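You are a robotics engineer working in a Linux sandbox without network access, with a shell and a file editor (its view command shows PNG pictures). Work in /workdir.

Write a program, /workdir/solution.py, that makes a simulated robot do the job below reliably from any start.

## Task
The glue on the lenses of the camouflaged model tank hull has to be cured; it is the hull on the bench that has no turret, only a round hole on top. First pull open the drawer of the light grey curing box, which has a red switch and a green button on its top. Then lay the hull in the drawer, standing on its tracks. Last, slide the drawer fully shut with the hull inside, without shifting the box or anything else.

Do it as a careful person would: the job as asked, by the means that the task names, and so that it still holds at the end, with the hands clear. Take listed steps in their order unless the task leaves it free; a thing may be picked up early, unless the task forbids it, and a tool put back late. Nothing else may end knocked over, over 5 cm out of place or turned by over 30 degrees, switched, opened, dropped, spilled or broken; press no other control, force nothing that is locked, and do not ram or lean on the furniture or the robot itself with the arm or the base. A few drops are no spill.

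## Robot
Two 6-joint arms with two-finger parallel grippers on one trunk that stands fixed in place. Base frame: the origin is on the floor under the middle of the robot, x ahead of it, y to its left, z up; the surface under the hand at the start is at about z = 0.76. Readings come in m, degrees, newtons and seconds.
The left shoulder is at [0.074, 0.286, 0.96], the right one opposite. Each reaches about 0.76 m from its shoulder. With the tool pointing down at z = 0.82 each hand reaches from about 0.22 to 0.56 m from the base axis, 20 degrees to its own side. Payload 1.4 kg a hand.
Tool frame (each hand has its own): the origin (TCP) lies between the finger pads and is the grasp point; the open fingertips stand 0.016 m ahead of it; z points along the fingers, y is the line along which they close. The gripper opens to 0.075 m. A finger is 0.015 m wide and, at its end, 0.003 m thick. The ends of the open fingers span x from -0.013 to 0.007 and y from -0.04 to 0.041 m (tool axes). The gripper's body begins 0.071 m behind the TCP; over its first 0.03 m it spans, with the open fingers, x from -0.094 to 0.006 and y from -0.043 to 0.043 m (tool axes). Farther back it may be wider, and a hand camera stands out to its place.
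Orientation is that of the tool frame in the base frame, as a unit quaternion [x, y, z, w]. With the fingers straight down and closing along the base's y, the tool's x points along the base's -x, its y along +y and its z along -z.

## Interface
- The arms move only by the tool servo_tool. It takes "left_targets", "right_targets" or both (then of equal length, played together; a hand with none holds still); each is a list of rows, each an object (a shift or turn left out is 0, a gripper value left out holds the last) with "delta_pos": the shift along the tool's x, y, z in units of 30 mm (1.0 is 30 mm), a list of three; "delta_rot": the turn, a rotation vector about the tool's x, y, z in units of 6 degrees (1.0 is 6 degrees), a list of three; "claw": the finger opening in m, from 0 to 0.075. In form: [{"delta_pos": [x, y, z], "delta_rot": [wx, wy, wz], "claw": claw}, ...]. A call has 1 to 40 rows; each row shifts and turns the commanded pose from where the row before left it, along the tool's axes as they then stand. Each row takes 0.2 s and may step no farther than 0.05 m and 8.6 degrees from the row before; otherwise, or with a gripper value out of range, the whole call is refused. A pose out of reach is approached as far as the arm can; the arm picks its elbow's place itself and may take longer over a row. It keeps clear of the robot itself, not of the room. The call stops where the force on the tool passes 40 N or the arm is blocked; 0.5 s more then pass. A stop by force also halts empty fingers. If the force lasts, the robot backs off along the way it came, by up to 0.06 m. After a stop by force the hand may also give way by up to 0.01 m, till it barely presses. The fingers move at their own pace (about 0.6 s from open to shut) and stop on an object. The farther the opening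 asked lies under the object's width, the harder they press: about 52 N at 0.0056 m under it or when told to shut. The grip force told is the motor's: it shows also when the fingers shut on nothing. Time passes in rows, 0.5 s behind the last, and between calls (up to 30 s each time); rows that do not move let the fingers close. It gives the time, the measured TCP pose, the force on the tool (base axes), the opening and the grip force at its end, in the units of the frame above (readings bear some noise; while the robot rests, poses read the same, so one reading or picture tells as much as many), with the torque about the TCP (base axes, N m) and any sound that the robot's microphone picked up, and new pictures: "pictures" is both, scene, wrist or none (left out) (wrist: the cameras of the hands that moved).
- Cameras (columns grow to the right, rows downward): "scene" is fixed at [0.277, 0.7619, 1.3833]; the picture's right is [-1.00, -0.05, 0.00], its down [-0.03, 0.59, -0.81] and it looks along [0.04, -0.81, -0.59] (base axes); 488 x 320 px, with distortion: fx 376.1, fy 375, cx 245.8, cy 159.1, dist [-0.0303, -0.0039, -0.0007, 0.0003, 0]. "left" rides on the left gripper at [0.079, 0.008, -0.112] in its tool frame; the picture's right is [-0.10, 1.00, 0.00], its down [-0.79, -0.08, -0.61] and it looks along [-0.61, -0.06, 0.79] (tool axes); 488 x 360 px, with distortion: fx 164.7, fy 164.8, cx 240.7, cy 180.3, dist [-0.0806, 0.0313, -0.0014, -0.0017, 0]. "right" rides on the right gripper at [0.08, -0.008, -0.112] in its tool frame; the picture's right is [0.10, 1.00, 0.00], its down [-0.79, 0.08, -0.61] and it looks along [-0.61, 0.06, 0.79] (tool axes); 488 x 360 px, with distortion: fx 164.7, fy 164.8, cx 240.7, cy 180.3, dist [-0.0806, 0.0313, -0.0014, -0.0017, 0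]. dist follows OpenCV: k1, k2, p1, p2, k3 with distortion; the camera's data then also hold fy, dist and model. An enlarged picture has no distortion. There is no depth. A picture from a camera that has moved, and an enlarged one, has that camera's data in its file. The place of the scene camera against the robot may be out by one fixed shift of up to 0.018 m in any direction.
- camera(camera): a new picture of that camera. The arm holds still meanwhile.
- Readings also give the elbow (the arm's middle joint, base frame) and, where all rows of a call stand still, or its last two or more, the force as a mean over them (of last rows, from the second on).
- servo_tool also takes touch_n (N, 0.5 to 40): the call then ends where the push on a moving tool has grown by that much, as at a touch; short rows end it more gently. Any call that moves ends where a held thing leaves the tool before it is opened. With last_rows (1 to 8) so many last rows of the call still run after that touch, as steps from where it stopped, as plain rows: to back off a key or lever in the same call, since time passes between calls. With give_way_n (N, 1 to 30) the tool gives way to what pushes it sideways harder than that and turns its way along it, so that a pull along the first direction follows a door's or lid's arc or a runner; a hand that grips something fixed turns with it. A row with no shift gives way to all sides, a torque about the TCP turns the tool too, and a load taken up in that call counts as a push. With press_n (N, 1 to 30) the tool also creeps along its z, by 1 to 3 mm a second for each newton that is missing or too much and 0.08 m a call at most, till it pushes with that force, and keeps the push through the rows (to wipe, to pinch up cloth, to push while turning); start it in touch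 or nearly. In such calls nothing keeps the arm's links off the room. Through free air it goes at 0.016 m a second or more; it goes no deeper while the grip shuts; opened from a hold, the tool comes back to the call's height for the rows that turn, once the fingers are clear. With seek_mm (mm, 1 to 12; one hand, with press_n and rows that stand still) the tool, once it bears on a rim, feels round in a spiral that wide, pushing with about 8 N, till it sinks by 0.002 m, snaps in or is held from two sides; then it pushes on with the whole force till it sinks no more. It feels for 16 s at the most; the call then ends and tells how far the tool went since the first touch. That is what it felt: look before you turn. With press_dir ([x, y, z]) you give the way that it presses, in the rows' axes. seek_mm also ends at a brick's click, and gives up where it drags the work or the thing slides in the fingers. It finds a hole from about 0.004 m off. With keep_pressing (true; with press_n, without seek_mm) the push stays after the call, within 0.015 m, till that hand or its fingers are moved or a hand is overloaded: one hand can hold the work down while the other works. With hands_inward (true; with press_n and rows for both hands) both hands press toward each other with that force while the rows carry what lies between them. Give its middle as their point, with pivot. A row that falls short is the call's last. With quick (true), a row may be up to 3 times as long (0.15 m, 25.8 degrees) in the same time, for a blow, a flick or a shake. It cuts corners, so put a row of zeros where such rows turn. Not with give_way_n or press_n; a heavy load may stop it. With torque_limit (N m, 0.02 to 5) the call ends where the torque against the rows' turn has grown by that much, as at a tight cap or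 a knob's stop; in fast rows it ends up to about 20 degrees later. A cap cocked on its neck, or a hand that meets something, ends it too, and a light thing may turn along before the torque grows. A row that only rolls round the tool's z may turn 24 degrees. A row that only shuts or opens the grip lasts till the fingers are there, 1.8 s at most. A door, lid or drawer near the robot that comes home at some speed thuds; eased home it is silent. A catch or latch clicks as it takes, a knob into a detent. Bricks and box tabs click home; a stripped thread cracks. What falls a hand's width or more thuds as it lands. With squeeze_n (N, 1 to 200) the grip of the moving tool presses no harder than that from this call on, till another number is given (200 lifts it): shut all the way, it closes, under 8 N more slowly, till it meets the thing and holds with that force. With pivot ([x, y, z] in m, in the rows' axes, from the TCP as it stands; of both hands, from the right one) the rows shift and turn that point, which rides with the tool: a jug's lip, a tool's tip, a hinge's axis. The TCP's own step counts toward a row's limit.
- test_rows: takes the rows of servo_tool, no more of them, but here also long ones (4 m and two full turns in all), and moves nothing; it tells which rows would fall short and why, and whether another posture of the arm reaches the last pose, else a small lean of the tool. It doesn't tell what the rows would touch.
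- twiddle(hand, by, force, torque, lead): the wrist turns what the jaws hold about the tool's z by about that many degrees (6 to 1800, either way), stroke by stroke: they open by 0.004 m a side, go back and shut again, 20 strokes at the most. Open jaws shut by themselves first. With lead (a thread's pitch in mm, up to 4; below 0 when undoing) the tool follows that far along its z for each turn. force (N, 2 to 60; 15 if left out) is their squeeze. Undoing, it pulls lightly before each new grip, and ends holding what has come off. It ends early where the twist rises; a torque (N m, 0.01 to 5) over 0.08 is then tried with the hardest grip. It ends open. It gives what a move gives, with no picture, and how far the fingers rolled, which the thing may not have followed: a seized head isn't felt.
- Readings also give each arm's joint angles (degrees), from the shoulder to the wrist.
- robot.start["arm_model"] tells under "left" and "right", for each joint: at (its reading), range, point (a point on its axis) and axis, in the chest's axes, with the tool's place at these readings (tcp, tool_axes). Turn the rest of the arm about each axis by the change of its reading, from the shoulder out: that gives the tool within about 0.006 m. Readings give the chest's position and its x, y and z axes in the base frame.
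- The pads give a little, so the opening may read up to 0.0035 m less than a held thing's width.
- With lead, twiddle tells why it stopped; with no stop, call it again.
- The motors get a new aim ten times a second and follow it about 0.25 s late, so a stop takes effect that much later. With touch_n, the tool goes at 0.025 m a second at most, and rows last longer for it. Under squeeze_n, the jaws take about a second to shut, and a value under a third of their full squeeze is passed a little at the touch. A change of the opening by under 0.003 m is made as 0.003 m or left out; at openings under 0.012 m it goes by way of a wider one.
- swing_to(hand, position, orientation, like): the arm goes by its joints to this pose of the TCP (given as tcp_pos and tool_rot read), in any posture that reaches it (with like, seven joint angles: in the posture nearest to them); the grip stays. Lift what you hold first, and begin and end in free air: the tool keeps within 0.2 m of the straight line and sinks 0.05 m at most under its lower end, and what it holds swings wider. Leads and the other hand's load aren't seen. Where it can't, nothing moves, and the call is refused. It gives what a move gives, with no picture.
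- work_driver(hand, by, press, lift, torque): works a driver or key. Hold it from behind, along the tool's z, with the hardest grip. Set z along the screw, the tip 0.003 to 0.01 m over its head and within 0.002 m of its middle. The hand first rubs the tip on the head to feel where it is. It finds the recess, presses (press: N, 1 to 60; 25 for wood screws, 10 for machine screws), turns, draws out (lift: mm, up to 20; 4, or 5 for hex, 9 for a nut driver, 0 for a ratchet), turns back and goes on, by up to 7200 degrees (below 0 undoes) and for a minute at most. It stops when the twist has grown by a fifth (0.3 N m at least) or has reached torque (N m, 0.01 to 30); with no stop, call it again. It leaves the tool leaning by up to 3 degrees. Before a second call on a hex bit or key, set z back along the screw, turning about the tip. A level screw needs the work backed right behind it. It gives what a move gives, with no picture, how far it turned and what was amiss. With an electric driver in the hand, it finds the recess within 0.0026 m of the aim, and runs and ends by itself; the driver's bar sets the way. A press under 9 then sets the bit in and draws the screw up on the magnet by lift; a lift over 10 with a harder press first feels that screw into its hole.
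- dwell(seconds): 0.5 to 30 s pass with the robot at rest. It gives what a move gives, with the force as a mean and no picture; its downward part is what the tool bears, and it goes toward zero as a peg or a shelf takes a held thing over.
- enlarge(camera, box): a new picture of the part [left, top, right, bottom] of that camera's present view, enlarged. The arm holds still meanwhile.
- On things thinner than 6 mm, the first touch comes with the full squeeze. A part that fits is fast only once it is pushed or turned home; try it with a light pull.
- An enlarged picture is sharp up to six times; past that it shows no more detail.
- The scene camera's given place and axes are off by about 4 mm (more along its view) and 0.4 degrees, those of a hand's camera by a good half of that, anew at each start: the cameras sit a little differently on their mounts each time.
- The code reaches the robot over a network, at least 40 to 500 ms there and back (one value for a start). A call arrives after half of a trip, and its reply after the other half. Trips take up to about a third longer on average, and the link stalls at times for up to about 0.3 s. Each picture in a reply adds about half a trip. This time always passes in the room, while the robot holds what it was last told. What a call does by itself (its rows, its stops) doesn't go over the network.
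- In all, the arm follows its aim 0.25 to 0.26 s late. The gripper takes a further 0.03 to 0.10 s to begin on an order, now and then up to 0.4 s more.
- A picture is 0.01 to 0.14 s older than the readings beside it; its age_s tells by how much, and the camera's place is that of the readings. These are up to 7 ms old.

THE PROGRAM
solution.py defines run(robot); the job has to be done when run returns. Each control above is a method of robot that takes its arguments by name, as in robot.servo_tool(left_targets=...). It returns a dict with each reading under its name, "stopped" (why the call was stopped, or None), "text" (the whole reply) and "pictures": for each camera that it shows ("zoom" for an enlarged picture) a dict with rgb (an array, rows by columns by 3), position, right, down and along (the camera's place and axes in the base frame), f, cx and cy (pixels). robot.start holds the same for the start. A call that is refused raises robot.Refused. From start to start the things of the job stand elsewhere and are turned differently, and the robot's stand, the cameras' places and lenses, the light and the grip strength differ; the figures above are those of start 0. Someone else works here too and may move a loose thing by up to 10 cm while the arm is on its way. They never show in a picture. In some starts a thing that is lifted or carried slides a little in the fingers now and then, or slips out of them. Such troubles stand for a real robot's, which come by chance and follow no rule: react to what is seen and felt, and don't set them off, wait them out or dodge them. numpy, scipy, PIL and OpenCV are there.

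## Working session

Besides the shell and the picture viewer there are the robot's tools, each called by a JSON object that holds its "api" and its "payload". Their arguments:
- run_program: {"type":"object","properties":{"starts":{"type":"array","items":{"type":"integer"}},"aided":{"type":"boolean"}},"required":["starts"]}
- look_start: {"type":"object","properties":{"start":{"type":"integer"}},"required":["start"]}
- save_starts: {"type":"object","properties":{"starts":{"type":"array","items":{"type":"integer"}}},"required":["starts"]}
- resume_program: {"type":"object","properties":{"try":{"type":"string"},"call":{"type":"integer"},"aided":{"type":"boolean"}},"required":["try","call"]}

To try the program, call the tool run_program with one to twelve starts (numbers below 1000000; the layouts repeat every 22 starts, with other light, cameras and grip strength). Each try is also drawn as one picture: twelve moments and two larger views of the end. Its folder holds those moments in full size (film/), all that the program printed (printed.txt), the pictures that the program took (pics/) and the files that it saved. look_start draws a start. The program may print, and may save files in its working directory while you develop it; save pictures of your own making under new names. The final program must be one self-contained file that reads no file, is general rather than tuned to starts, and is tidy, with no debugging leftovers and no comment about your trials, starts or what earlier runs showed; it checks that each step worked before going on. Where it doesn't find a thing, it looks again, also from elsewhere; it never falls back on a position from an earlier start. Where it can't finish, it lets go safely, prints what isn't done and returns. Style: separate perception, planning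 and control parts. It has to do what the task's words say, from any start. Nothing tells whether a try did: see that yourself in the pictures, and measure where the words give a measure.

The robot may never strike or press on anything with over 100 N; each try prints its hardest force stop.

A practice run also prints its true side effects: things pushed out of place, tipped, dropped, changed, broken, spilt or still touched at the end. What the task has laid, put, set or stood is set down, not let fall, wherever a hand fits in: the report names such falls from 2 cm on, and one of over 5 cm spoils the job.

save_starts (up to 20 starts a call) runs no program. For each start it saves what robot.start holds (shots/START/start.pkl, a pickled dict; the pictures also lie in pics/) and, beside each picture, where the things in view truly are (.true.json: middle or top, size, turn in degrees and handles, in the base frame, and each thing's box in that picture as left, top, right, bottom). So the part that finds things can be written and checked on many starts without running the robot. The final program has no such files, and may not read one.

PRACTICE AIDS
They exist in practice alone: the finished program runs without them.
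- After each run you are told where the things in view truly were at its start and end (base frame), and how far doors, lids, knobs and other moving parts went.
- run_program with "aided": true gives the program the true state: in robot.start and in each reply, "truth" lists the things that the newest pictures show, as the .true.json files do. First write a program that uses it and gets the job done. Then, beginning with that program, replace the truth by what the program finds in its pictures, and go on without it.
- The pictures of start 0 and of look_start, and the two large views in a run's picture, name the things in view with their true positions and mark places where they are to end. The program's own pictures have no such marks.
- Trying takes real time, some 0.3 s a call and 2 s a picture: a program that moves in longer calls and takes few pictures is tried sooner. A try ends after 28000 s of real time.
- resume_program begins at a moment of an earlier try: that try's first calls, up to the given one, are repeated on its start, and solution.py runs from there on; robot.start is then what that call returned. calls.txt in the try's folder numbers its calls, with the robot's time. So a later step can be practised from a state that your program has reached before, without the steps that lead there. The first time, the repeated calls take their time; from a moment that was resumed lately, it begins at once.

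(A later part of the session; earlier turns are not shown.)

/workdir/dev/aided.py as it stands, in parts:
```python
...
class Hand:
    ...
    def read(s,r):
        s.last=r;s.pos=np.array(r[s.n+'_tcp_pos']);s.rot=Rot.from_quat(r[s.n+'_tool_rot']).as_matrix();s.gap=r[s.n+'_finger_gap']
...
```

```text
truly, parts that move: curing box drawer slides from 0 (shut) to 150 (open) mm: 0 at the start, 0 to 146 on the way, 0 at the end; outlet box switch turns from 8 (shut) to -8 (open) degrees: -8 at the start, -8 to -8 on the way, -8 at the end; black tweezers leaf turns from 0 (shut) to 2 (open) degrees: -0 at the start, -0 to -0 on the way, -0 at the end; curing box start button slides from 0 (shut) to 4 (open) mm: -0 at the start, -0 to -0 on the way, -0 at the end; curing box power switch turns from 8 (shut) to -8 (open) degrees: 8 at the start, 8 to 8 on the way, 8 at the end; fume fan switch turns from 8 (shut) to -8 (open) degrees: 8 at the start, 8 to 8 on the way, 8 at the end; fan rotor turns from 0 (shut) to 360 (open) degrees: 0 at the start, 0 to 0 on the way, 0 at the end; top bench pedestal drawer slides from 0 (shut) to 455 (open) mm: 0 at the start, 0 to 0 on the way, 0 at the end
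Done: the hull stands in the shut drawer.

start 2014: the program ran to its end; ended at 171 s after 128 calls; force stops 0; side effects: none; picture: runs/030_start2014/film.png
truly, at the start (base frame, m): curing box drawer middle [0.649, -0.23, 0.782], slid to 0.0 (shut 0.0, open 0.15); model tank hull middle [0.454, 0.344, 0.771], turned 179.0 degrees; black tweezers leaf middle [0.372, 0.07, 0.764], turned to -0.0 degrees (shut 0.0, open 2.0); black tweezers middle [0.377, 0.078, 0.764], turned 82.0 degrees; taped glue stand middle [0.477, 0.161, 0.779], turned -97.0 degrees; holographic foil sheet middle [0.495, 0.059, 0.76], its own corners [[0.432, 0.085, 0.76], [0.449, 0.008, 0.765], [0.558, 0.032, 0.76], [0.541, 0.11, 0.76]], 100% lying open; small parts tin middle [0.53, 0.134, 0.769], turned -90.0 degrees; used foil sheet middle [0.51, -0.012, 0.76], its own corners [[0.459, 0.007, 0.76], [0.473, -0.051, 0.76], [0.56, -0.031, 0.76], [0.547, 0.028, 0.76]], 100% lying open; curing box plug middle [0.485, -0.595, 0.812], turned 180.0 degrees; foil snippet middle [0.566, 0.208, 0.76], its own corners [[0.558, 0.217, 0.76], [0.556, 0.201, 0.76], [0.574, 0.199, 0.76], [0.576, 0.215, 0.76]], 100% lying open; foil offcut middle [0.608, 0.201, 0.76], its own corners [[0.58, 0.241, 0.76], [0.589, 0.157, 0.76], [0.633, 0.161, 0.76], [0.635, 0.247, 0.76]], 100% lying open; curing box cord middle [0.517, -0.424, 0.775]; fume fan plug middle [0.59, -0.595, 0.812], turned 180.0 degrees; curing box power switch middle [0.645, -0.165, 0.866], turned to 8.0 degrees (shut 8.0, open -8.0); magnifying glass middle [0.71, 0.175, 0.769], turned -78.0 degrees; fume fan cord middle [0.615, -0.457, 0.779]
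truly, at the end (base frame, m): curing box drawer middle [0.649, -0.23, 0.782], slid to 0.0 (shut 0.0, open 0.15); model tank hull middle [0.669, -0.235, 0.783], turned 1.0 degrees; curing box cord middle [0.517, -0.424, 0.775]; outlet box switch middle [0.4, -0.595, 0.801], turned to -8.0 degrees (shut 8.0, open -8.0); taped glue stand middle [0.477, 0.161, 0.779], turned -97.0 degrees; curing box plug middle [0.485, -0.595, 0.812], turned 180.0 degrees; curing box start button middle [0.645, -0.29, 0.867], slid to -0.0 (shut 0.0, open 0.004); nearly empty bag of model parts middle [0.475, 0.554, 0.765]; foil snippet middle [0.566, 0.208, 0.76], its own corners [[0.558, 0.217, 0.76], [0.556, 0.201, 0.76], [0.574, 0.199, 0.76], [0.576, 0.215, 0.76]], 100% lying open; fume fan cord middle [0.615, -0.457, 0.779]; black tweezers leaf middle [0.372, 0.07, 0.764], turned to -0.0 degrees (shut 0.0, open 2.0); black tweezers middle [0.377, 0.078, 0.764], turned 82.0 degrees; small parts tin middle [0.53, 0.134, 0.769], turned -90.0 degrees; curing box power switch middle [0.645, -0.165, 0.866], turned to 8.0 degrees (shut 8.0, open -8.0); foil offcut middle [0.608, 0.201, 0.76], its own corners [[0.58, 0.241, 0.76], [0.589, 0.157, 0.76], [0.633, 0.161, 0.76], [0.635, 0.247, 0.76]], 100% lying open; fume fan plug middle [0.59, -0.595, 0.812], turned 180.0 degrees
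truly, parts that move: curing box drawer slides from 0 (shut) to 150 (open) mm: 0 at the start, 0 to 145.7 on the way, 0 at the end; black tweezers leaf turns from 0 (shut) to 2 (open) degrees: -0 at the start, -0 to -0 on the way, -0 at the end; curing box power switch turns from 8 (shut) to -8 (open) degrees: 8 at the start, 8 to 8 on the way, 8 at the end; curing box start button slides from 0 (shut) to 4 (open) mm: -0 at the start, -0 to -0 on the way, -0 at the end; fume fan switch turns from 8 (shut) to -8 (open) degrees: 8 at the start, 8 to 8 on the way, 8 at the end; fan rotor turns from 0 (shut) to 360 (open) degrees: 0 at the start, 0 to 0 on the way, 0 at the end; top bench pedestal drawer slides from 0 (shut) to 455 (open) mm: 0 at the start, 0 to 0 on the way, 0 at the end; outlet box switch turns from 8 (shut) to -8 (open) degrees: -8 at the start, -8 to -8 on the way, -8 at the end
Done: the hull stands in the shut drawer.

start 2015: the program ran to its end; ended at 190 s after 116 calls; force stops 0; side effects: none; picture: runs/030_start2015/film.png
truly, at the start (base frame, m): curing box drawer middle [0.549, -0.18, 0.782], slid to 0.0 (shut 0.0, open 0.15); model tank hull middle [0.317, 0.378, 0.771], turned -106.0 degrees; model road wheel middle [0.28, 0.034, 0.762], turned 22.0 degrees; black tweezers middle [0.277, 0.128, 0.764], turned 82.0 degrees; black tweezers leaf middle [0.272, 0.12, 0.764], turned to -0.0 degrees (shut 0.0, open 2.0); model road wheel middle [0.266, 0.032, 0.762], turned 50.0 degrees; holographic foil sheet middle [0.395, 0.109, 0.76], its own corners [[0.332, 0.135, 0.76], [0.349, 0.058, 0.765], [0.458, 0.082, 0.76], [0.441, 0.16, 0.76]], 100% lying open; used foil sheet middle [0.41, 0.038, 0.76],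 its own corners [[0.359, 0.057, 0.76], [0.373, -0.001, 0.76], [0.46, 0.019, 0.76], [0.447, 0.078, 0.76]], 100% lying open; outlet box switch middle [0.3, -0.545, 0.801], turned to -8.0 degrees (shut 8.0, open -8.0); taped glue stand middle [0.377, 0.211, 0.779], turned -97.0 degrees; small parts tin middle [0.43, 0.184, 0.769], turned -90.0 degrees; rolled tape scrap middle [0.412, 0.216, 0.762], turned 7.0 degrees; curing box plug middle [0.385, -0.545, 0.812], turned 180.0 degrees; foil snippet middle [0.465, 0.238, 0.76], its own corners [[0.455, 0.242, 0.76], [0.457, 0.23, 0.76], [0.475, 0.234, 0.76], [0.473, 0.246, 0.76]], 100% lying open; foil snippet middle [0.466, 0.258, 0.76], its own corners [[0.458, 0.267, 0.76], [0.456, 0.251, 0.76], [0.474, 0.249, 0.76], [0.476, 0.265, 0.76]], 100% lying open; curing box power switch middle [0.545, -0.115, 0.866], turned to 8.0 degrees (shut 8.0, open -8.0)
truly, at the end (base frame, m): curing box drawer middle [0.549, -0.18, 0.782], slid to 0.0 (shut 0.0, open 0.15); model tank hull middle [0.571, -0.18, 0.783], turned -180.0 degrees; curing box cord middle [0.417, -0.374, 0.775]; taped glue stand middle [0.377, 0.211, 0.779], turned -97.0 degrees; curing box plug middle [0.385, -0.545, 0.812], turned 180.0 degrees; curing box start button middle [0.545, -0.24, 0.867], slid to -0.0 (shut 0.0, open 0.004); outlet box switch middle [0.3, -0.545, 0.801], turned to -8.0 degrees (shut 8.0, open -8.0); rolled tape scrap middle [0.412, 0.216, 0.762], turned 7.0 degrees; fume fan cord middle [0.515, -0.407, 0.779]; foil snippet middle [0.466, 0.258, 0.76], its own corners [[0.458, 0.267, 0.76], [0.456, 0.251, 0.76], [0.474, 0.249, 0.76], [0.476, 0.265, 0.76]], 100% lying open; foil snippet middle [0.465, 0.238, 0.76], its own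 corners [[0.455, 0.242, 0.76], [0.457, 0.23, 0.76], [0.475, 0.234, 0.76], [0.473, 0.246, 0.76]], 100% lying open; small parts tin middle [0.43, 0.184, 0.769], turned -90.0 degrees; fume fan plug middle [0.49, -0.545, 0.812], turned 180.0 degrees; foil offcut middle [0.508, 0.251, 0.76], its own corners [[0.48, 0.291, 0.76], [0.489, 0.207, 0.76], [0.533, 0.211, 0.76], [0.535, 0.297, 0.76]], 100% lying open; black tweezers middle [0.277, 0.128, 0.764], turned 82.0 degrees; black tweezers leaf middle [0.272, 0.12, 0.764], turned to -0.0 degrees (shut 0.0, open 2.0)
truly, parts that move: curing box drawer slides from 0 (shut) to 150 (open) mm: 0 at the start, 0 to 144.5 on the way, 0 at the end; black tweezers leaf turns from 0 (shut) to 2 (open) degrees: -0 at the start, -0 to -0 on the way, -0 at the end; outlet box switch turns from 8 (shut) to -8 (open) degrees: -8 at the start, -8 to -8 on the way, -8 at the end; curing box power switch turns from 8 (shut) to -8 (open) degrees: 8 at the start, 8 to 8 on the way, 8 at the end; curing box start button slides from 0 (shut) to 4 (open) mm: -0 at the start, -0 to -0 on the way, -0 at the end; fume fan switch turns from 8 (shut) to -8 (open) degrees: 8 at the start, 8 to 8 on the way, 8 at the end
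Done: the hull stands in the shut drawer.

start 2016: the program ran to its end; ended at 173 s after 114 calls; force stops 0; side effects: none; picture: runs/030_start2016/film.png
truly, at the start (base frame, m): curing box drawer middle [0.549, -0.18, 0.782], slid to 0.0 (shut 0.0, open 0.15); model tank hull middle [0.335, 0.375, 0.771], turned -67.0 degrees; outlet box switch middle [0.3, -0.545, 0.801], turned to -8.0 degrees (shut 8.0, open -8.0); curing box plug middle [0.385, -0.545, 0.812], turned 180.0 degrees; clear backing film middle [0.338, 0.054, 0.76], its own corners [[0.321, 0.076, 0.76], [0.334, 0.027, 0.76], [0.355, 0.033, 0.76], [0.343, 0.081, 0.76]], 100% lying open; black tweezers middle [0.277, 0.128, 0.764], turned 82.0 degrees; black tweezers leaf middle [0.272, 0.12, 0.764], turned to -0.0 degrees (shut 0.0, open 2.0); model road wheel middle [0.28, 0.034, 0.762], turned 22.0 degrees; model road wheel middle [0.266, 0.032, 0.762], turned 50.0 degrees; holographic foil sheet middle [0.395, 0.109, 0.76], its own corners [[0.332, 0.135, 0.76], [0.349, 0.058, 0.765], [0.458, 0.082, 0.76], [0.441, 0.16, 0.76]], 100% lying open; used foil sheet middle [0.41, 0.038, 0.76], its own corners [[0.359, 0.057, 0.76], [0.373, -0.001, 0.76], [0.46, 0.019, 0.76], [0.447, 0.078, 0.76]], 100% lying open; fume fan plug middle [0.49, -0.545, 0.812], turned 180.0 degrees; taped glue stand middle [0.377, 0.211, 0.779], turned -97.0 degrees; small parts tin middle [0.43, 0.184, 0.769], turned -90.0 degrees; curing box cord middle [0.417, -0.374, 0.775]; foil snippet middle [0.465, 0.238, 0.76], its own corners [[0.455, 0.242, 0.76], [0.457, 0.23, 0.76], [0.475, 0.234, 0.76], [0.473, 0.246, 0.76]], 100% lying open
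truly, at the end (base frame, m): curing box drawer middle [0.549, -0.18, 0.782], slid to 0.0 (shut 0.0, open 0.15); model tank hull middle [0.573, -0.175, 0.783], turned -179.0 degrees; curing box cord middle [0.417, -0.374, 0.775]; glue needle middle [0.379, 0.209, 0.795], turned -90.0 degrees; taped glue stand middle [0.377, 0.211, 0.779], turned -97.0 degrees; curing box start button middle [0.545, -0.24, 0.867], slid to -0.0 (shut 0.0, open 0.004); curing box plug middle [0.385, -0.545, 0.812], turned 180.0 degrees; outlet box switch middle [0.3, -0.545, 0.801], turned to -8.0 degrees (shut 8.0, open -8.0); fume fan cord middle [0.515, -0.407, 0.779]; foil snippet middle [0.466, 0.258, 0.76], its own corners [[0.458, 0.267, 0.76], [0.456, 0.251, 0.76], [0.474, 0.249, 0.76], [0.476, 0.265, 0.76]], 100% lying open; foil snippet middle [0.465, 0.238, 0.76], its own corners [[0.455, 0.242, 0.76], [0.457, 0.23, 0.76], [0.475, 0.234, 0.76], [0.473, 0.246, 0.76]], 100% lying open; small parts tin middle [0.43, 0.184, 0.769], turned -90.0 degrees; model road wheel middle [0.446, 0.192, 0.766], turned 87.0 degrees; fume fan plug middle [0.49, -0.545, 0.812], turned 180.0 degrees; model stowage box middle [0.446, 0.176, 0.766], turned 75.0 degrees; foil offcut middle [0.508, 0.251, 0.76], its own corners [[0.48, 0.291, 0.76], [0.489, 0.207, 0.76], [0.533, 0.211, 0.76], [0.535, 0.297, 0.76]], 100% lying open
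truly, parts that move: curing box drawer slides from 0 (shut) to 150 (open) mm: 0 at the start, 0 to 139.5 on the way, 0 at the end; outlet box switch turns from 8 (shut) to -8 (open) degrees: -8 at the start, -8 to -8 on the way, -8 at the end; black tweezers leaf turns from 0 (shut) to 2 (open) degrees: -0 at the start, -0 to -0 on the way, -0 at the end; curing box start button slides from 0 (shut) to 4 (open) mm: -0 at the start, -0 to -0 on the way, -0 at the end; curing box power switch turns from 8 (shut) to -8 (open) degrees: 8 at the start, 8 to 8 on the way, 8 at the end; fume fan switch turns from 8 (shut) to -8 (open) degrees: 8 at the start, 8 to 8 on the way, 8 at the end; fan rotor turns from 0 (shut) to 360 (open) degrees: 0 at the start, 0 to 0 on the way, 0 at the end
Done: the hull stands in the shut drawer.

start 2017: the program ran to its end; ended at 183 s after 123 calls; force stops 0; side effects: none; picture: runs/030_start2017/film.png
truly, at the start (base frame, m): curing box drawer middle [0.599, -0.23, 0.782], slid to 0.0 (shut 0.0, open 0.15); model tank hull middle [0.545, 0.354, 0.771], turned 177.0 degrees; black tweezers middle [0.327, 0.078, 0.764], turned 82.0 degrees; black tweezers leaf middle [0.322, 0.07, 0.764], turned to -0.0 degrees (shut 0.0, open 2.0); model road wheel middle [0.33, -0.016, 0.762], turned 22.0 degrees; model road wheel middle [0.316, -0.018, 0.762], turned 50.0 degrees; holographic foil sheet middle [0.445, 0.059, 0.76], its own corners [[0.382, 0.085, 0.76], [0.399, 0.008, 0.765], [0.508, 0.032, 0.76], [0.491, 0.11, 0.76]], 100% lying open; taped glue stand middle [0.427, 0.161, 0.779], turned -97.0 degrees; small parts tin middle [0.48, 0.134, 0.769], turned -90.0 degrees; used foil sheet middle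 [0.46, -0.012, 0.76], its own corners [[0.409, 0.007, 0.76], [0.423, -0.051, 0.76], [0.51, -0.031, 0.76], [0.497, 0.028, 0.76]], 100% lying open; outlet box switch middle [0.35, -0.595, 0.801], turned to -8.0 degrees (shut 8.0, open -8.0); curing box plug middle [0.435, -0.595, 0.812], turned 180.0 degrees; foil snippet middle [0.515, 0.188, 0.76], its own corners [[0.505, 0.192, 0.76], [0.507, 0.18, 0.76], [0.525, 0.184, 0.76], [0.523, 0.196, 0.76]], 100% lying open; foil snippet middle [0.516, 0.208, 0.76], its own corners [[0.508, 0.217, 0.76], [0.506, 0.201, 0.76], [0.524, 0.199, 0.76], [0.526, 0.215, 0.76]], 100% lying open; curing box cord middle [0.467, -0.424, 0.775]; foil offcut middle [0.558, 0.201, 0.76], its own corners [[0.53, 0.241, 0.76], [0.539, 0.157, 0.76], [0.583, 0.161, 0.76], [0.585, 0.247, 0.76]], 100% lying open
truly, at the end (base frame, m): curing box drawer middle [0.599, -0.23, 0.782], slid to 0.0 (shut 0.0, open 0.15); model tank hull middle [0.623, -0.234, 0.783], turned 1.0 degrees; curing box cord middle [0.467, -0.424, 0.775]; curing box start button middle [0.595, -0.29, 0.867], slid to -0.0 (shut 0.0, open 0.004); taped glue stand middle [0.427, 0.161, 0.779], turned -97.0 degrees; outlet box switch middle [0.35, -0.595, 0.801], turned to -8.0 degrees (shut 8.0, open -8.0); curing box plug middle [0.435, -0.595, 0.812], turned 180.0 degrees; nearly empty bag of model parts middle [0.425, 0.554, 0.765]; foil snippet middle [0.516, 0.208, 0.76], its own corners [[0.508, 0.217, 0.76], [0.506, 0.201, 0.76], [0.524, 0.199, 0.76], [0.526, 0.215, 0.76]], 100% lying open; fume fan cord middle [0.565, -0.457, 0.779]; foil snippet middle [0.515, 0.188, 0.76], its own corners [[0.505, 0.192, 0.76], [0.507, 0.18, 0.76], [0.525, 0.184, 0.76], [0.523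, 0.196, 0.76]], 100% lying open; curing box power switch middle [0.595, -0.165, 0.866], turned to 8.0 degrees (shut 8.0, open -8.0); small parts tin middle [0.48, 0.134, 0.769], turned -90.0 degrees; foil offcut middle [0.558, 0.201, 0.76], its own corners [[0.53, 0.241, 0.76], [0.539, 0.157, 0.76], [0.583, 0.161, 0.76], [0.585, 0.247, 0.76]], 100% lying open; black tweezers leaf middle [0.322, 0.07, 0.764], turned to -0.0 degrees (shut 0.0, open 2.0); black tweezers middle [0.327, 0.078, 0.764], turned 82.0 degrees
truly, parts that move: curing box drawer slides from 0 (shut) to 150 (open) mm: 0 at the start, 0 to 144.7 on the way, 0 at the end; black tweezers leaf turns from 0 (shut) to 2 (open) degrees: -0 at the start, -0 to -0 on the way, -0 at the end; outlet box switch turns from 8 (shut) to -8 (open) degrees: -8 at the start, -8 to -8 on the way, -8 at the end; curing box start button slides from 0 (shut) to 4 (open) mm: -0 at the start, -0 to -0 on the way, -0 at the end; curing box power switch turns from 8 (shut) to -8 (open) degrees: 8 at the start, 8 to 8 on the way, 8 at the end; fume fan switch turns from 8 (shut) to -8 (open) degrees: 8 at the start, 8 to 8 on the way, 8 at the end; fan rotor turns from 0 (shut) to 360 (open) degrees: 0 at the start, 0 to 0 on the way, 0 at the end
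Done: the hull stands in the shut drawer.

start 2018: the program ran to its end; ended at 243 s after 137 calls; force stops 0; side effects: none; picture: runs/030_start2018/film.png
truly, at the start (base frame, m): curing box drawer middle [0.549, -0.23, 0.782], slid to 0.0 (shut 0.0, open 0.15); model tank hull middle [0.331, 0.358, 0.771], turned 93.0 degrees; black tweezers middle [0.277, 0.078, 0.764], turned 82.0 degrees; black tweezers leaf middle [0.272, 0.07, 0.764], turned to -0.0 degrees (shut 0.0, open 2.0); holographic foil sheet middle [0.395, 0.059, 0.76], its own corners [[0.332, 0.085, 0.76], [0.349, 0.008, 0.765], [0.458, 0.032, 0.76], [0.441, 0.11, 0.76]], 100% lying open; clear backing film middle [0.338, 0.004, 0.76], its own corners [[0.321, 0.026, 0.76], [0.334, -0.023, 0.76], [0.355, -0.017, 0.76], [0.342, 0.031, 0.76]], 100% lying open; outlet box switch middle [0.3, -0.595, 0.801], turned to -8.0 degrees (shut 8.0, open -8.0); taped glue stand middle [0.377, 0.161, 0.779], turned -97.0 degrees; model road wheel middle [0.28, -0.016, 0.762], turned 22.0 degrees; small parts tin middle [0.43, 0.134, 0.769], turned -90.0 degrees; model road wheel middle [0.266, -0.018, 0.762], turned 50.0 degrees; used foil sheet middle [0.41, -0.012, 0.76], its own corners [[0.359, 0.007, 0.76], [0.373, -0.051, 0.76], [0.46, -0.031, 0.76], [0.447, 0.028, 0.76]], 100% lying open; curing box plug middle [0.385, -0.595, 0.812], turned 180.0 degrees; foil snippet middle [0.465, 0.188, 0.76], its own corners [[0.455, 0.192, 0.76], [0.457, 0.18, 0.76], [0.475, 0.184, 0.76], [0.473, 0.196, 0.76]], 100% lying open; foil snippet middle [0.466, 0.208, 0.76], its own corners [[0.458, 0.217, 0.76], [0.456, 0.201, 0.76], [0.474, 0.199, 0.76], [0.476, 0.215, 0.76]], 100%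 lying open; curing box cord middle [0.417, -0.424, 0.775]
truly, at the end (base frame, m): curing box drawer middle [0.549, -0.23, 0.782], slid to 0.0 (shut 0.0, open 0.15); model tank hull middle [0.57, -0.226, 0.783], turned 1.0 degrees; curing box cord middle [0.417, -0.424, 0.775]; curing box start button middle [0.545, -0.29, 0.867], slid to -0.0 (shut 0.0, open 0.004); glue needle middle [0.379, 0.159, 0.795], turned -90.0 degrees; taped glue stand middle [0.377, 0.161, 0.779], turned -97.0 degrees; fume fan cord middle [0.515, -0.457, 0.779]; foil snippet middle [0.466, 0.208, 0.76], its own corners [[0.458, 0.217, 0.76], [0.456, 0.201, 0.76], [0.474, 0.199, 0.76], [0.476, 0.215, 0.76]], 100% lying open; curing box plug middle [0.385, -0.595, 0.812], turned 180.0 degrees; model road wheel middle [0.426, 0.172, 0.762], turned -69.0 degrees; curing box power switch middle [0.545, -0.165, 0.866], turned to 8.0 degrees (shut 8.0, open -8.0); nearly empty bag of model parts middle [0.375, 0.554, 0.765]; foil snippet middle [0.465, 0.188, 0.76], its own corners [[0.455, 0.192, 0.76], [0.457, 0.18, 0.76], [0.475, 0.184, 0.76], [0.473, 0.196, 0.76]], 100% lying open; outlet box switch middle [0.3, -0.595, 0.801], turned to -8.0 degrees (shut 8.0, open -8.0); foil offcut middle [0.508, 0.201, 0.76], its own corners [[0.48, 0.241, 0.76], [0.489, 0.157, 0.76], [0.533, 0.161, 0.76], [0.535, 0.247, 0.76]], 100% lying open; model road wheel middle [0.446, 0.142, 0.766], turned 87.0 degrees
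truly, parts that move: curing box drawer slides from 0 (shut) to 150 (open) mm: 0 at the start, 0 to 144.9 on the way, 0 at the end; black tweezers leaf turns from 0 (shut) to 2 (open) degrees: -0 at the start, -0 to -0 on the way, -0 at the end; outlet box switch turns from 8 (shut) to -8 (open) degrees: -8 at the start, -8 to -8 on the way, -8 at the end; curing box start button slides from 0 (shut) to 4 (open) mm: -0 at the start, -0 to -0 on the way, -0 at the end; curing box power switch turns from 8 (shut) to -8 (open) degrees: 8 at the start, 8 to 8 on the way, 8 at the end; fume fan switch turns from 8 (shut) to -8 (open) degrees: 8 at the start, 8 to 8 on the way, 8 at the end
Moving the hull: the left hand stopped: stopped in row 4 (left hand): the held thing left the tool; the commanded pose is now the measured one.
Done: the hull stands in the shut drawer.

start 2019: the program ran to its end; ended at 184 s after 119 calls; force stops 0; side effects: none; picture: runs/030_start2019/film.png
truly, at the start (base frame, m): curing box drawer middle [0.649, -0.28, 0.782], slid to 0.0 (shut 0.0, open 0.15); model tank hull middle [0.46, 0.332, 0.771], turned 19.0 degrees; black tweezers leaf middle [0.372, 0.02, 0.764], turned to -0.0 degrees (shut 0.0, open 2.0); black tweezers middle [0.377, 0.028, 0.764], turned 82.0 degrees; outlet box switch middle [0.4, -0.645, 0.801], turned to -8.0 degrees (shut 8.0, open -8.0); taped glue stand middle [0.477, 0.111, 0.779], turned -97.0 degrees; holographic foil sheet middle [0.495, 0.009, 0.76], its own corners [[0.432, 0.035, 0.76], [0.449, -0.042, 0.765], [0.558, -0.018, 0.76], [0.541, 0.06, 0.76]], 100% lying open; small parts tin middle [0.53, 0.084, 0.769], turned -90.0 degrees; curing box plug middle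 [0.485, -0.645, 0.812], turned 180.0 degrees; used foil sheet middle [0.51, -0.062, 0.76], its own corners [[0.459, -0.043, 0.76], [0.473, -0.101, 0.76], [0.56, -0.081, 0.76], [0.547, -0.022, 0.76]], 100% lying open; curing box cord middle [0.517, -0.474, 0.775]; foil snippet middle [0.565, 0.138, 0.76], its own corners [[0.555, 0.142, 0.76], [0.557, 0.13, 0.76], [0.575, 0.134, 0.76], [0.573, 0.146, 0.76]], 100% lying open; foil snippet middle [0.566, 0.158, 0.76], its own corners [[0.558, 0.167, 0.76], [0.556, 0.151, 0.76], [0.574, 0.149, 0.76], [0.576, 0.165, 0.76]], 100% lying open; foil offcut middle [0.608, 0.151, 0.76], its own corners [[0.58, 0.191, 0.76], [0.589, 0.107, 0.76], [0.633, 0.111, 0.76], [0.635, 0.197, 0.76]], 100% lying open; fume fan plug middle [0.59, -0.645, 0.812], turned 180.0 degrees
truly, at the end (base frame, m): curing box drawer middle [0.649, -0.28, 0.782], slid to 0.0 (shut 0.0, open 0.15); model tank hull middle [0.672, -0.281, 0.783], turned 1.0 degrees; curing box cord middle [0.517, -0.474, 0.775]; nearly empty bag of model parts middle [0.475, 0.504, 0.765]; curing box start button middle [0.645, -0.34, 0.867], slid to -0.0 (shut 0.0, open 0.004); taped glue stand middle [0.477, 0.111, 0.779], turned -97.0 degrees; outlet box switch middle [0.4, -0.645, 0.801], turned to -8.0 degrees (shut 8.0, open -8.0); curing box power switch middle [0.645, -0.215, 0.866], turned to 8.0 degrees (shut 8.0, open -8.0); show case hood middle [0.47, 0.62, 0.794], turned -93.0 degrees; model road wheel middle [0.366, -0.068, 0.762], turned 50.0 degrees; model road wheel middle [0.38, -0.066, 0.762], turned 22.0 degrees; curing box plug middle [0.485, -0.645, 0.812], turned 180.0 degrees; foil snippet middle [0.566, 0.158, 0.76], its own corners [[0.558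, 0.167, 0.76], [0.556, 0.151, 0.76], [0.574, 0.149, 0.76], [0.576, 0.165, 0.76]], 100% lying open; fume fan cord middle [0.615, -0.507, 0.779]; show case middle [0.47, 0.62, 0.766], turned -93.0 degrees; dusting brush middle [0.612, 0.495, 0.765], turned -86.0 degrees
truly, parts that move: curing box drawer slides from 0 (shut) to 150 (open) mm: 0 at the start, 0 to 143.7 on the way, 0 at the end; black tweezers leaf turns from 0 (shut) to 2 (open) degrees: -0 at the start, -0 to -0 on the way, -0 at the end; outlet box switch turns from 8 (shut) to -8 (open) degrees: -8 at the start, -8 to -8 on the way, -8 at the end; curing box start button slides from 0 (shut) to 4 (open) mm: -0 at the start, -0 to -0 on the way, -0 at the end; curing box power switch turns from 8 (shut) to -8 (open) degrees: 8 at the start, 8 to 8 on the way, 8 at the end; fume fan switch turns from 8 (shut) to -8 (open) degrees: 8 at the start, 8 to 8 on the way, 8 at the end; fan rotor turns from 0 (shut) to 360 (open) degrees: 0 at the start, 0 to 0 on the way, 0 at the end; top bench pedestal drawer slides from 0 (shut) to 455 (open) mm: 0 at the start, 0 to 0 on the way, 0 at the end
Done: the hull stands in the shut drawer.

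start 2020: the program ran to its end; ended at 197 s after 148 calls; force stops 0; side effects: none; picture: runs/030_start2020/film.png
truly, at the start (base frame, m): curing box drawer middle [0.599, -0.18, 0.782], slid to 0.0 (shut 0.0, open 0.15); model tank hull middle [0.535, 0.393, 0.771], turned 46.0 degrees; black tweezers leaf middle [0.322, 0.12, 0.764], turned to -0.0 degrees (shut 0.0, open 2.0); black tweezers middle [0.327, 0.128, 0.764], turned 82.0 degrees; outlet box switch middle [0.35, -0.545, 0.801], turned to -8.0 degrees (shut 8.0, open -8.0); taped glue stand middle [0.427, 0.211, 0.779], turned -97.0 degrees; curing box plug middle [0.435, -0.545, 0.812], turned 180.0 degrees; holographic foil sheet middle [0.445, 0.109, 0.76], its own corners [[0.382, 0.135, 0.76], [0.399, 0.058, 0.765], [0.508, 0.082, 0.76], [0.491, 0.16, 0.76]], 100% lying open; small parts tin middle [0.48, 0.184, 0.769], turned -90.0 degrees; used foil sheet middle [0.46, 0.038, 0.76], its own corners [[0.409, 0.057, 0.76], [0.423, -0.001, 0.76], [0.51, 0.019, 0.76], [0.497, 0.078, 0.76]], 100% lying open; foil snippet middle [0.515, 0.238, 0.76], its own corners [[0.505, 0.242, 0.76], [0.507, 0.23, 0.76], [0.525, 0.234, 0.76], [0.523, 0.246, 0.76]], 100% lying open; curing box cord middle [0.467, -0.374, 0.775]; foil snippet middle [0.516, 0.258, 0.76], its own corners [[0.508, 0.267, 0.76], [0.506, 0.251, 0.76], [0.524, 0.249, 0.76], [0.526, 0.265, 0.76]], 100% lying open; fume fan plug middle [0.54, -0.545, 0.812], turned 180.0 degrees; foil offcut middle [0.558, 0.251, 0.76], its own corners [[0.53, 0.291, 0.76], [0.539, 0.207, 0.76], [0.583, 0.211, 0.76], [0.585, 0.297, 0.76]], 100% lying open; fume fan cord middle [0.565, -0.407, 0.779]
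truly, at the end (base frame, m): curing box drawer middle [0.599, -0.18, 0.782], slid to 0.0 (shut 0.0, open 0.15); model tank hull middle [0.618, -0.186, 0.783], turned 0.0 degrees; curing box cord middle [0.467, -0.374, 0.775]; glue needle middle [0.429, 0.209, 0.795], turned -90.0 degrees; outlet box switch middle [0.35, -0.545, 0.801], turned to -8.0 degrees (shut 8.0, open -8.0); taped glue stand middle [0.427, 0.211, 0.779], turned -97.0 degrees; curing box plug middle [0.435, -0.545, 0.812], turned 180.0 degrees; rolled tape scrap middle [0.462, 0.216, 0.762], turned 7.0 degrees; model road wheel middle [0.477, 0.222, 0.762], turned -69.0 degrees; curing box start button middle [0.595, -0.24, 0.867], slid to -0.0 (shut 0.0, open 0.004); foil snippet middle [0.516, 0.258, 0.76], its own corners [[0.508, 0.267, 0.76], [0.506, 0.251, 0.76], [0.524, 0.249, 0.76], [0.526, 0.265, 0.76]], 100% lying open; fume fan cord middle [0.565, -0.407, 0.779]; foil snippet middle [0.515, 0.238, 0.76], its own corners [[0.505, 0.242, 0.76], [0.507, 0.23, 0.76], [0.525, 0.234, 0.76], [0.523, 0.246, 0.76]], 100% lying open; small parts tin middle [0.48, 0.184, 0.769], turned -90.0 degrees; black tweezers leaf middle [0.322, 0.12, 0.764], turned to -0.0 degrees (shut 0.0, open 2.0); black tweezers middle [0.327, 0.128, 0.764], turned 82.0 degrees
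truly, parts that move: curing box drawer slides from 0 (shut) to 150 (open) mm: 0 at the start, 0 to 142.2 on the way, 0 at the end; black tweezers leaf turns from 0 (shut) to 2 (open) degrees: -0 at the start, -0 to -0 on the way, -0 at the end; outlet box switch turns from 8 (shut) to -8 (open) degrees: -8 at the start, -8 to -8 on the way, -8 at the end; curing box start button slides from 0 (shut) to 4 (open) mm: -0 at the start, -0 to -0 on the way, -0 at the end; curing box power switch turns from 8 (shut) to -8 (open) degrees: 8 at the start, 8 to 8 on the way, 8 at the end; fume fan switch turns from 8 (shut) to -8 (open) degrees: 8 at the start, 8 to 8 on the way, 8 at the end; fan rotor turns from 0 (shut) to 360 (open) degrees: 0 at the start, 0 to 0 on the way, 0 at the end
Moving the hull: the left hand stopped: stopped in row 4 (left hand): the held thing left the tool; the commanded pose is now the measured one.
Done: the hull stands in the shut drawer.

start 2021: the program ran to its end; ended at 199 s after 131 calls; force stops 0; side effects: none; picture: runs/030_start2021/film.png
truly, at the start (base frame, m): curing box drawer middle [0.649, -0.23, 0.782], slid to 0.0 (shut 0.0, open 0.15); model tank hull middle [0.498, 0.321, 0.771], turned -73.0 degrees; black tweezers leaf middle [0.372, 0.07, 0.764], turned to -0.0 degrees (shut 0.0, open 2.0); black tweezers middle [0.377, 0.078, 0.764], turned 82.0 degrees; holographic foil sheet middle [0.495, 0.059, 0.76], its own corners [[0.432, 0.085, 0.76], [0.449, 0.008, 0.765], [0.558, 0.032, 0.76], [0.541, 0.11, 0.76]], 100% lying open; taped glue stand middle [0.477, 0.161, 0.779], turned -97.0 degrees; used foil sheet middle [0.51, -0.012, 0.76], its own corners [[0.459, 0.007, 0.76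], [0.473, -0.051, 0.76], [0.56, -0.031, 0.76], [0.547, 0.028, 0.76]], 100% lying open; small parts tin middle [0.53, 0.134, 0.769], turned -90.0 degrees; curing box cord middle [0.517, -0.424, 0.775]; curing box start button middle [0.645, -0.29, 0.867], slid to -0.0 (shut 0.0, open 0.004); curing box power switch middle [0.645, -0.165, 0.866], turned to 8.0 degrees (shut 8.0, open -8.0); foil snippet middle [0.565, 0.188, 0.76], its own corners [[0.555, 0.192, 0.76], [0.557, 0.18, 0.76], [0.575, 0.184, 0.76], [0.573, 0.196, 0.76]], 100% lying open; foil snippet middle [0.566, 0.208, 0.76], its own corners [[0.558, 0.217, 0.76], [0.556, 0.201, 0.76], [0.574, 0.199, 0.76], [0.576, 0.215, 0.76]], 100% lying open; outlet box switch middle [0.4, -0.595, 0.801], turned to -8.0 degrees (shut 8.0, open -8.0); curing box middle [0.7, -0.23, 0.812], turned -90.0 degrees; foil offcut middle [0.608, 0.201, 0.76], its own corners [[0.58, 0.241, 0.76], [0.589, 0.157, 0.76], [0.633, 0.161, 0.76], [0.635, 0.247, 0.76]], 100% lying open
truly, at the end (base frame, m): curing box drawer middle [0.649, -0.23, 0.782], slid to 0.0 (shut 0.0, open 0.15); model tank hull middle [0.668, -0.234, 0.783], turned -180.0 degrees; curing box cord middle [0.517, -0.424, 0.775]; glue needle middle [0.479, 0.159, 0.795], turned -90.0 degrees; outlet box switch middle [0.4, -0.595, 0.801], turned to -8.0 degrees (shut 8.0, open -8.0); taped glue stand middle [0.477, 0.161, 0.779], turned -97.0 degrees; curing box plug middle [0.485, -0.595, 0.812], turned 180.0 degrees; nearly empty bag of model parts middle [0.475, 0.554, 0.765]; foil snippet middle [0.566, 0.208, 0.76], its own corners [[0.558, 0.217, 0.76], [0.556, 0.201, 0.76], [0.574, 0.199, 0.76], [0.576, 0.215, 0.76]], 100% lying open; black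 tweezers leaf middle [0.372, 0.07, 0.764], turned to -0.0 degrees (shut 0.0, open 2.0); black tweezers middle [0.377, 0.078, 0.764], turned 82.0 degrees; fume fan cord middle [0.615, -0.457, 0.779]; foil snippet middle [0.565, 0.188, 0.76], its own corners [[0.555, 0.192, 0.76], [0.557, 0.18, 0.76], [0.575, 0.184, 0.76], [0.573, 0.196, 0.76]], 100% lying open; small parts tin middle [0.53, 0.134, 0.769], turned -90.0 degrees; curing box power switch middle [0.645, -0.165, 0.866], turned to 8.0 degrees (shut 8.0, open -8.0); foil offcut middle [0.608, 0.201, 0.76], its own corners [[0.58, 0.241, 0.76], [0.589, 0.157, 0.76], [0.633, 0.161, 0.76], [0.635, 0.247, 0.76]], 100% lying open
truly, parts that move: curing box drawer slides from 0 (shut) to 150 (open) mm: 0 at the start, 0 to 146.9 on the way, 0 at the end; black tweezers leaf turns from 0 (shut) to 2 (open) degrees: -0 at the start, -0 to -0 on the way, -0 at the end; curing box start button slides from 0 (shut) to 4 (open) mm: -0 at the start, -0 to -0 on the way, -0 at the end; curing box power switch turns from 8 (shut) to -8 (open) degrees: 8 at the start, 8 to 8 on the way, 8 at the end; outlet box switch turns from 8 (shut) to -8 (open) degrees: -8 at the start, -8 to -8 on the way, -8 at the end; fume fan switch turns from 8 (shut) to -8 (open) degrees: 8 at the start, 8 to 8 on the way, 8 at the end; fan rotor turns from 0 (shut) to 360 (open) degrees: 0 at the start, 0 to 0 on the way, 0 at the end; top bench pedestal drawer slides from 0 (shut) to 455 (open) mm: 0 at the start, 0 to 0 on the way, 0 at the end
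Moving the hull: the hull is not where it was seen.
Done: the hull stands in the shut drawer.
```

```bash
cd /workdir && md5sum solution.py bak/solution_final.py && python -c "import ast;ast.parse(open('solution.py').read());print('parses')" && wc -l solution.py
```

```text
4ff0c02bbeef228ca65c6c7aeb30021e  solution.py
4ff0c02bbeef228ca65c6c7aeb30021e  bak/solution_final.py
parses
1348 solution.py
```

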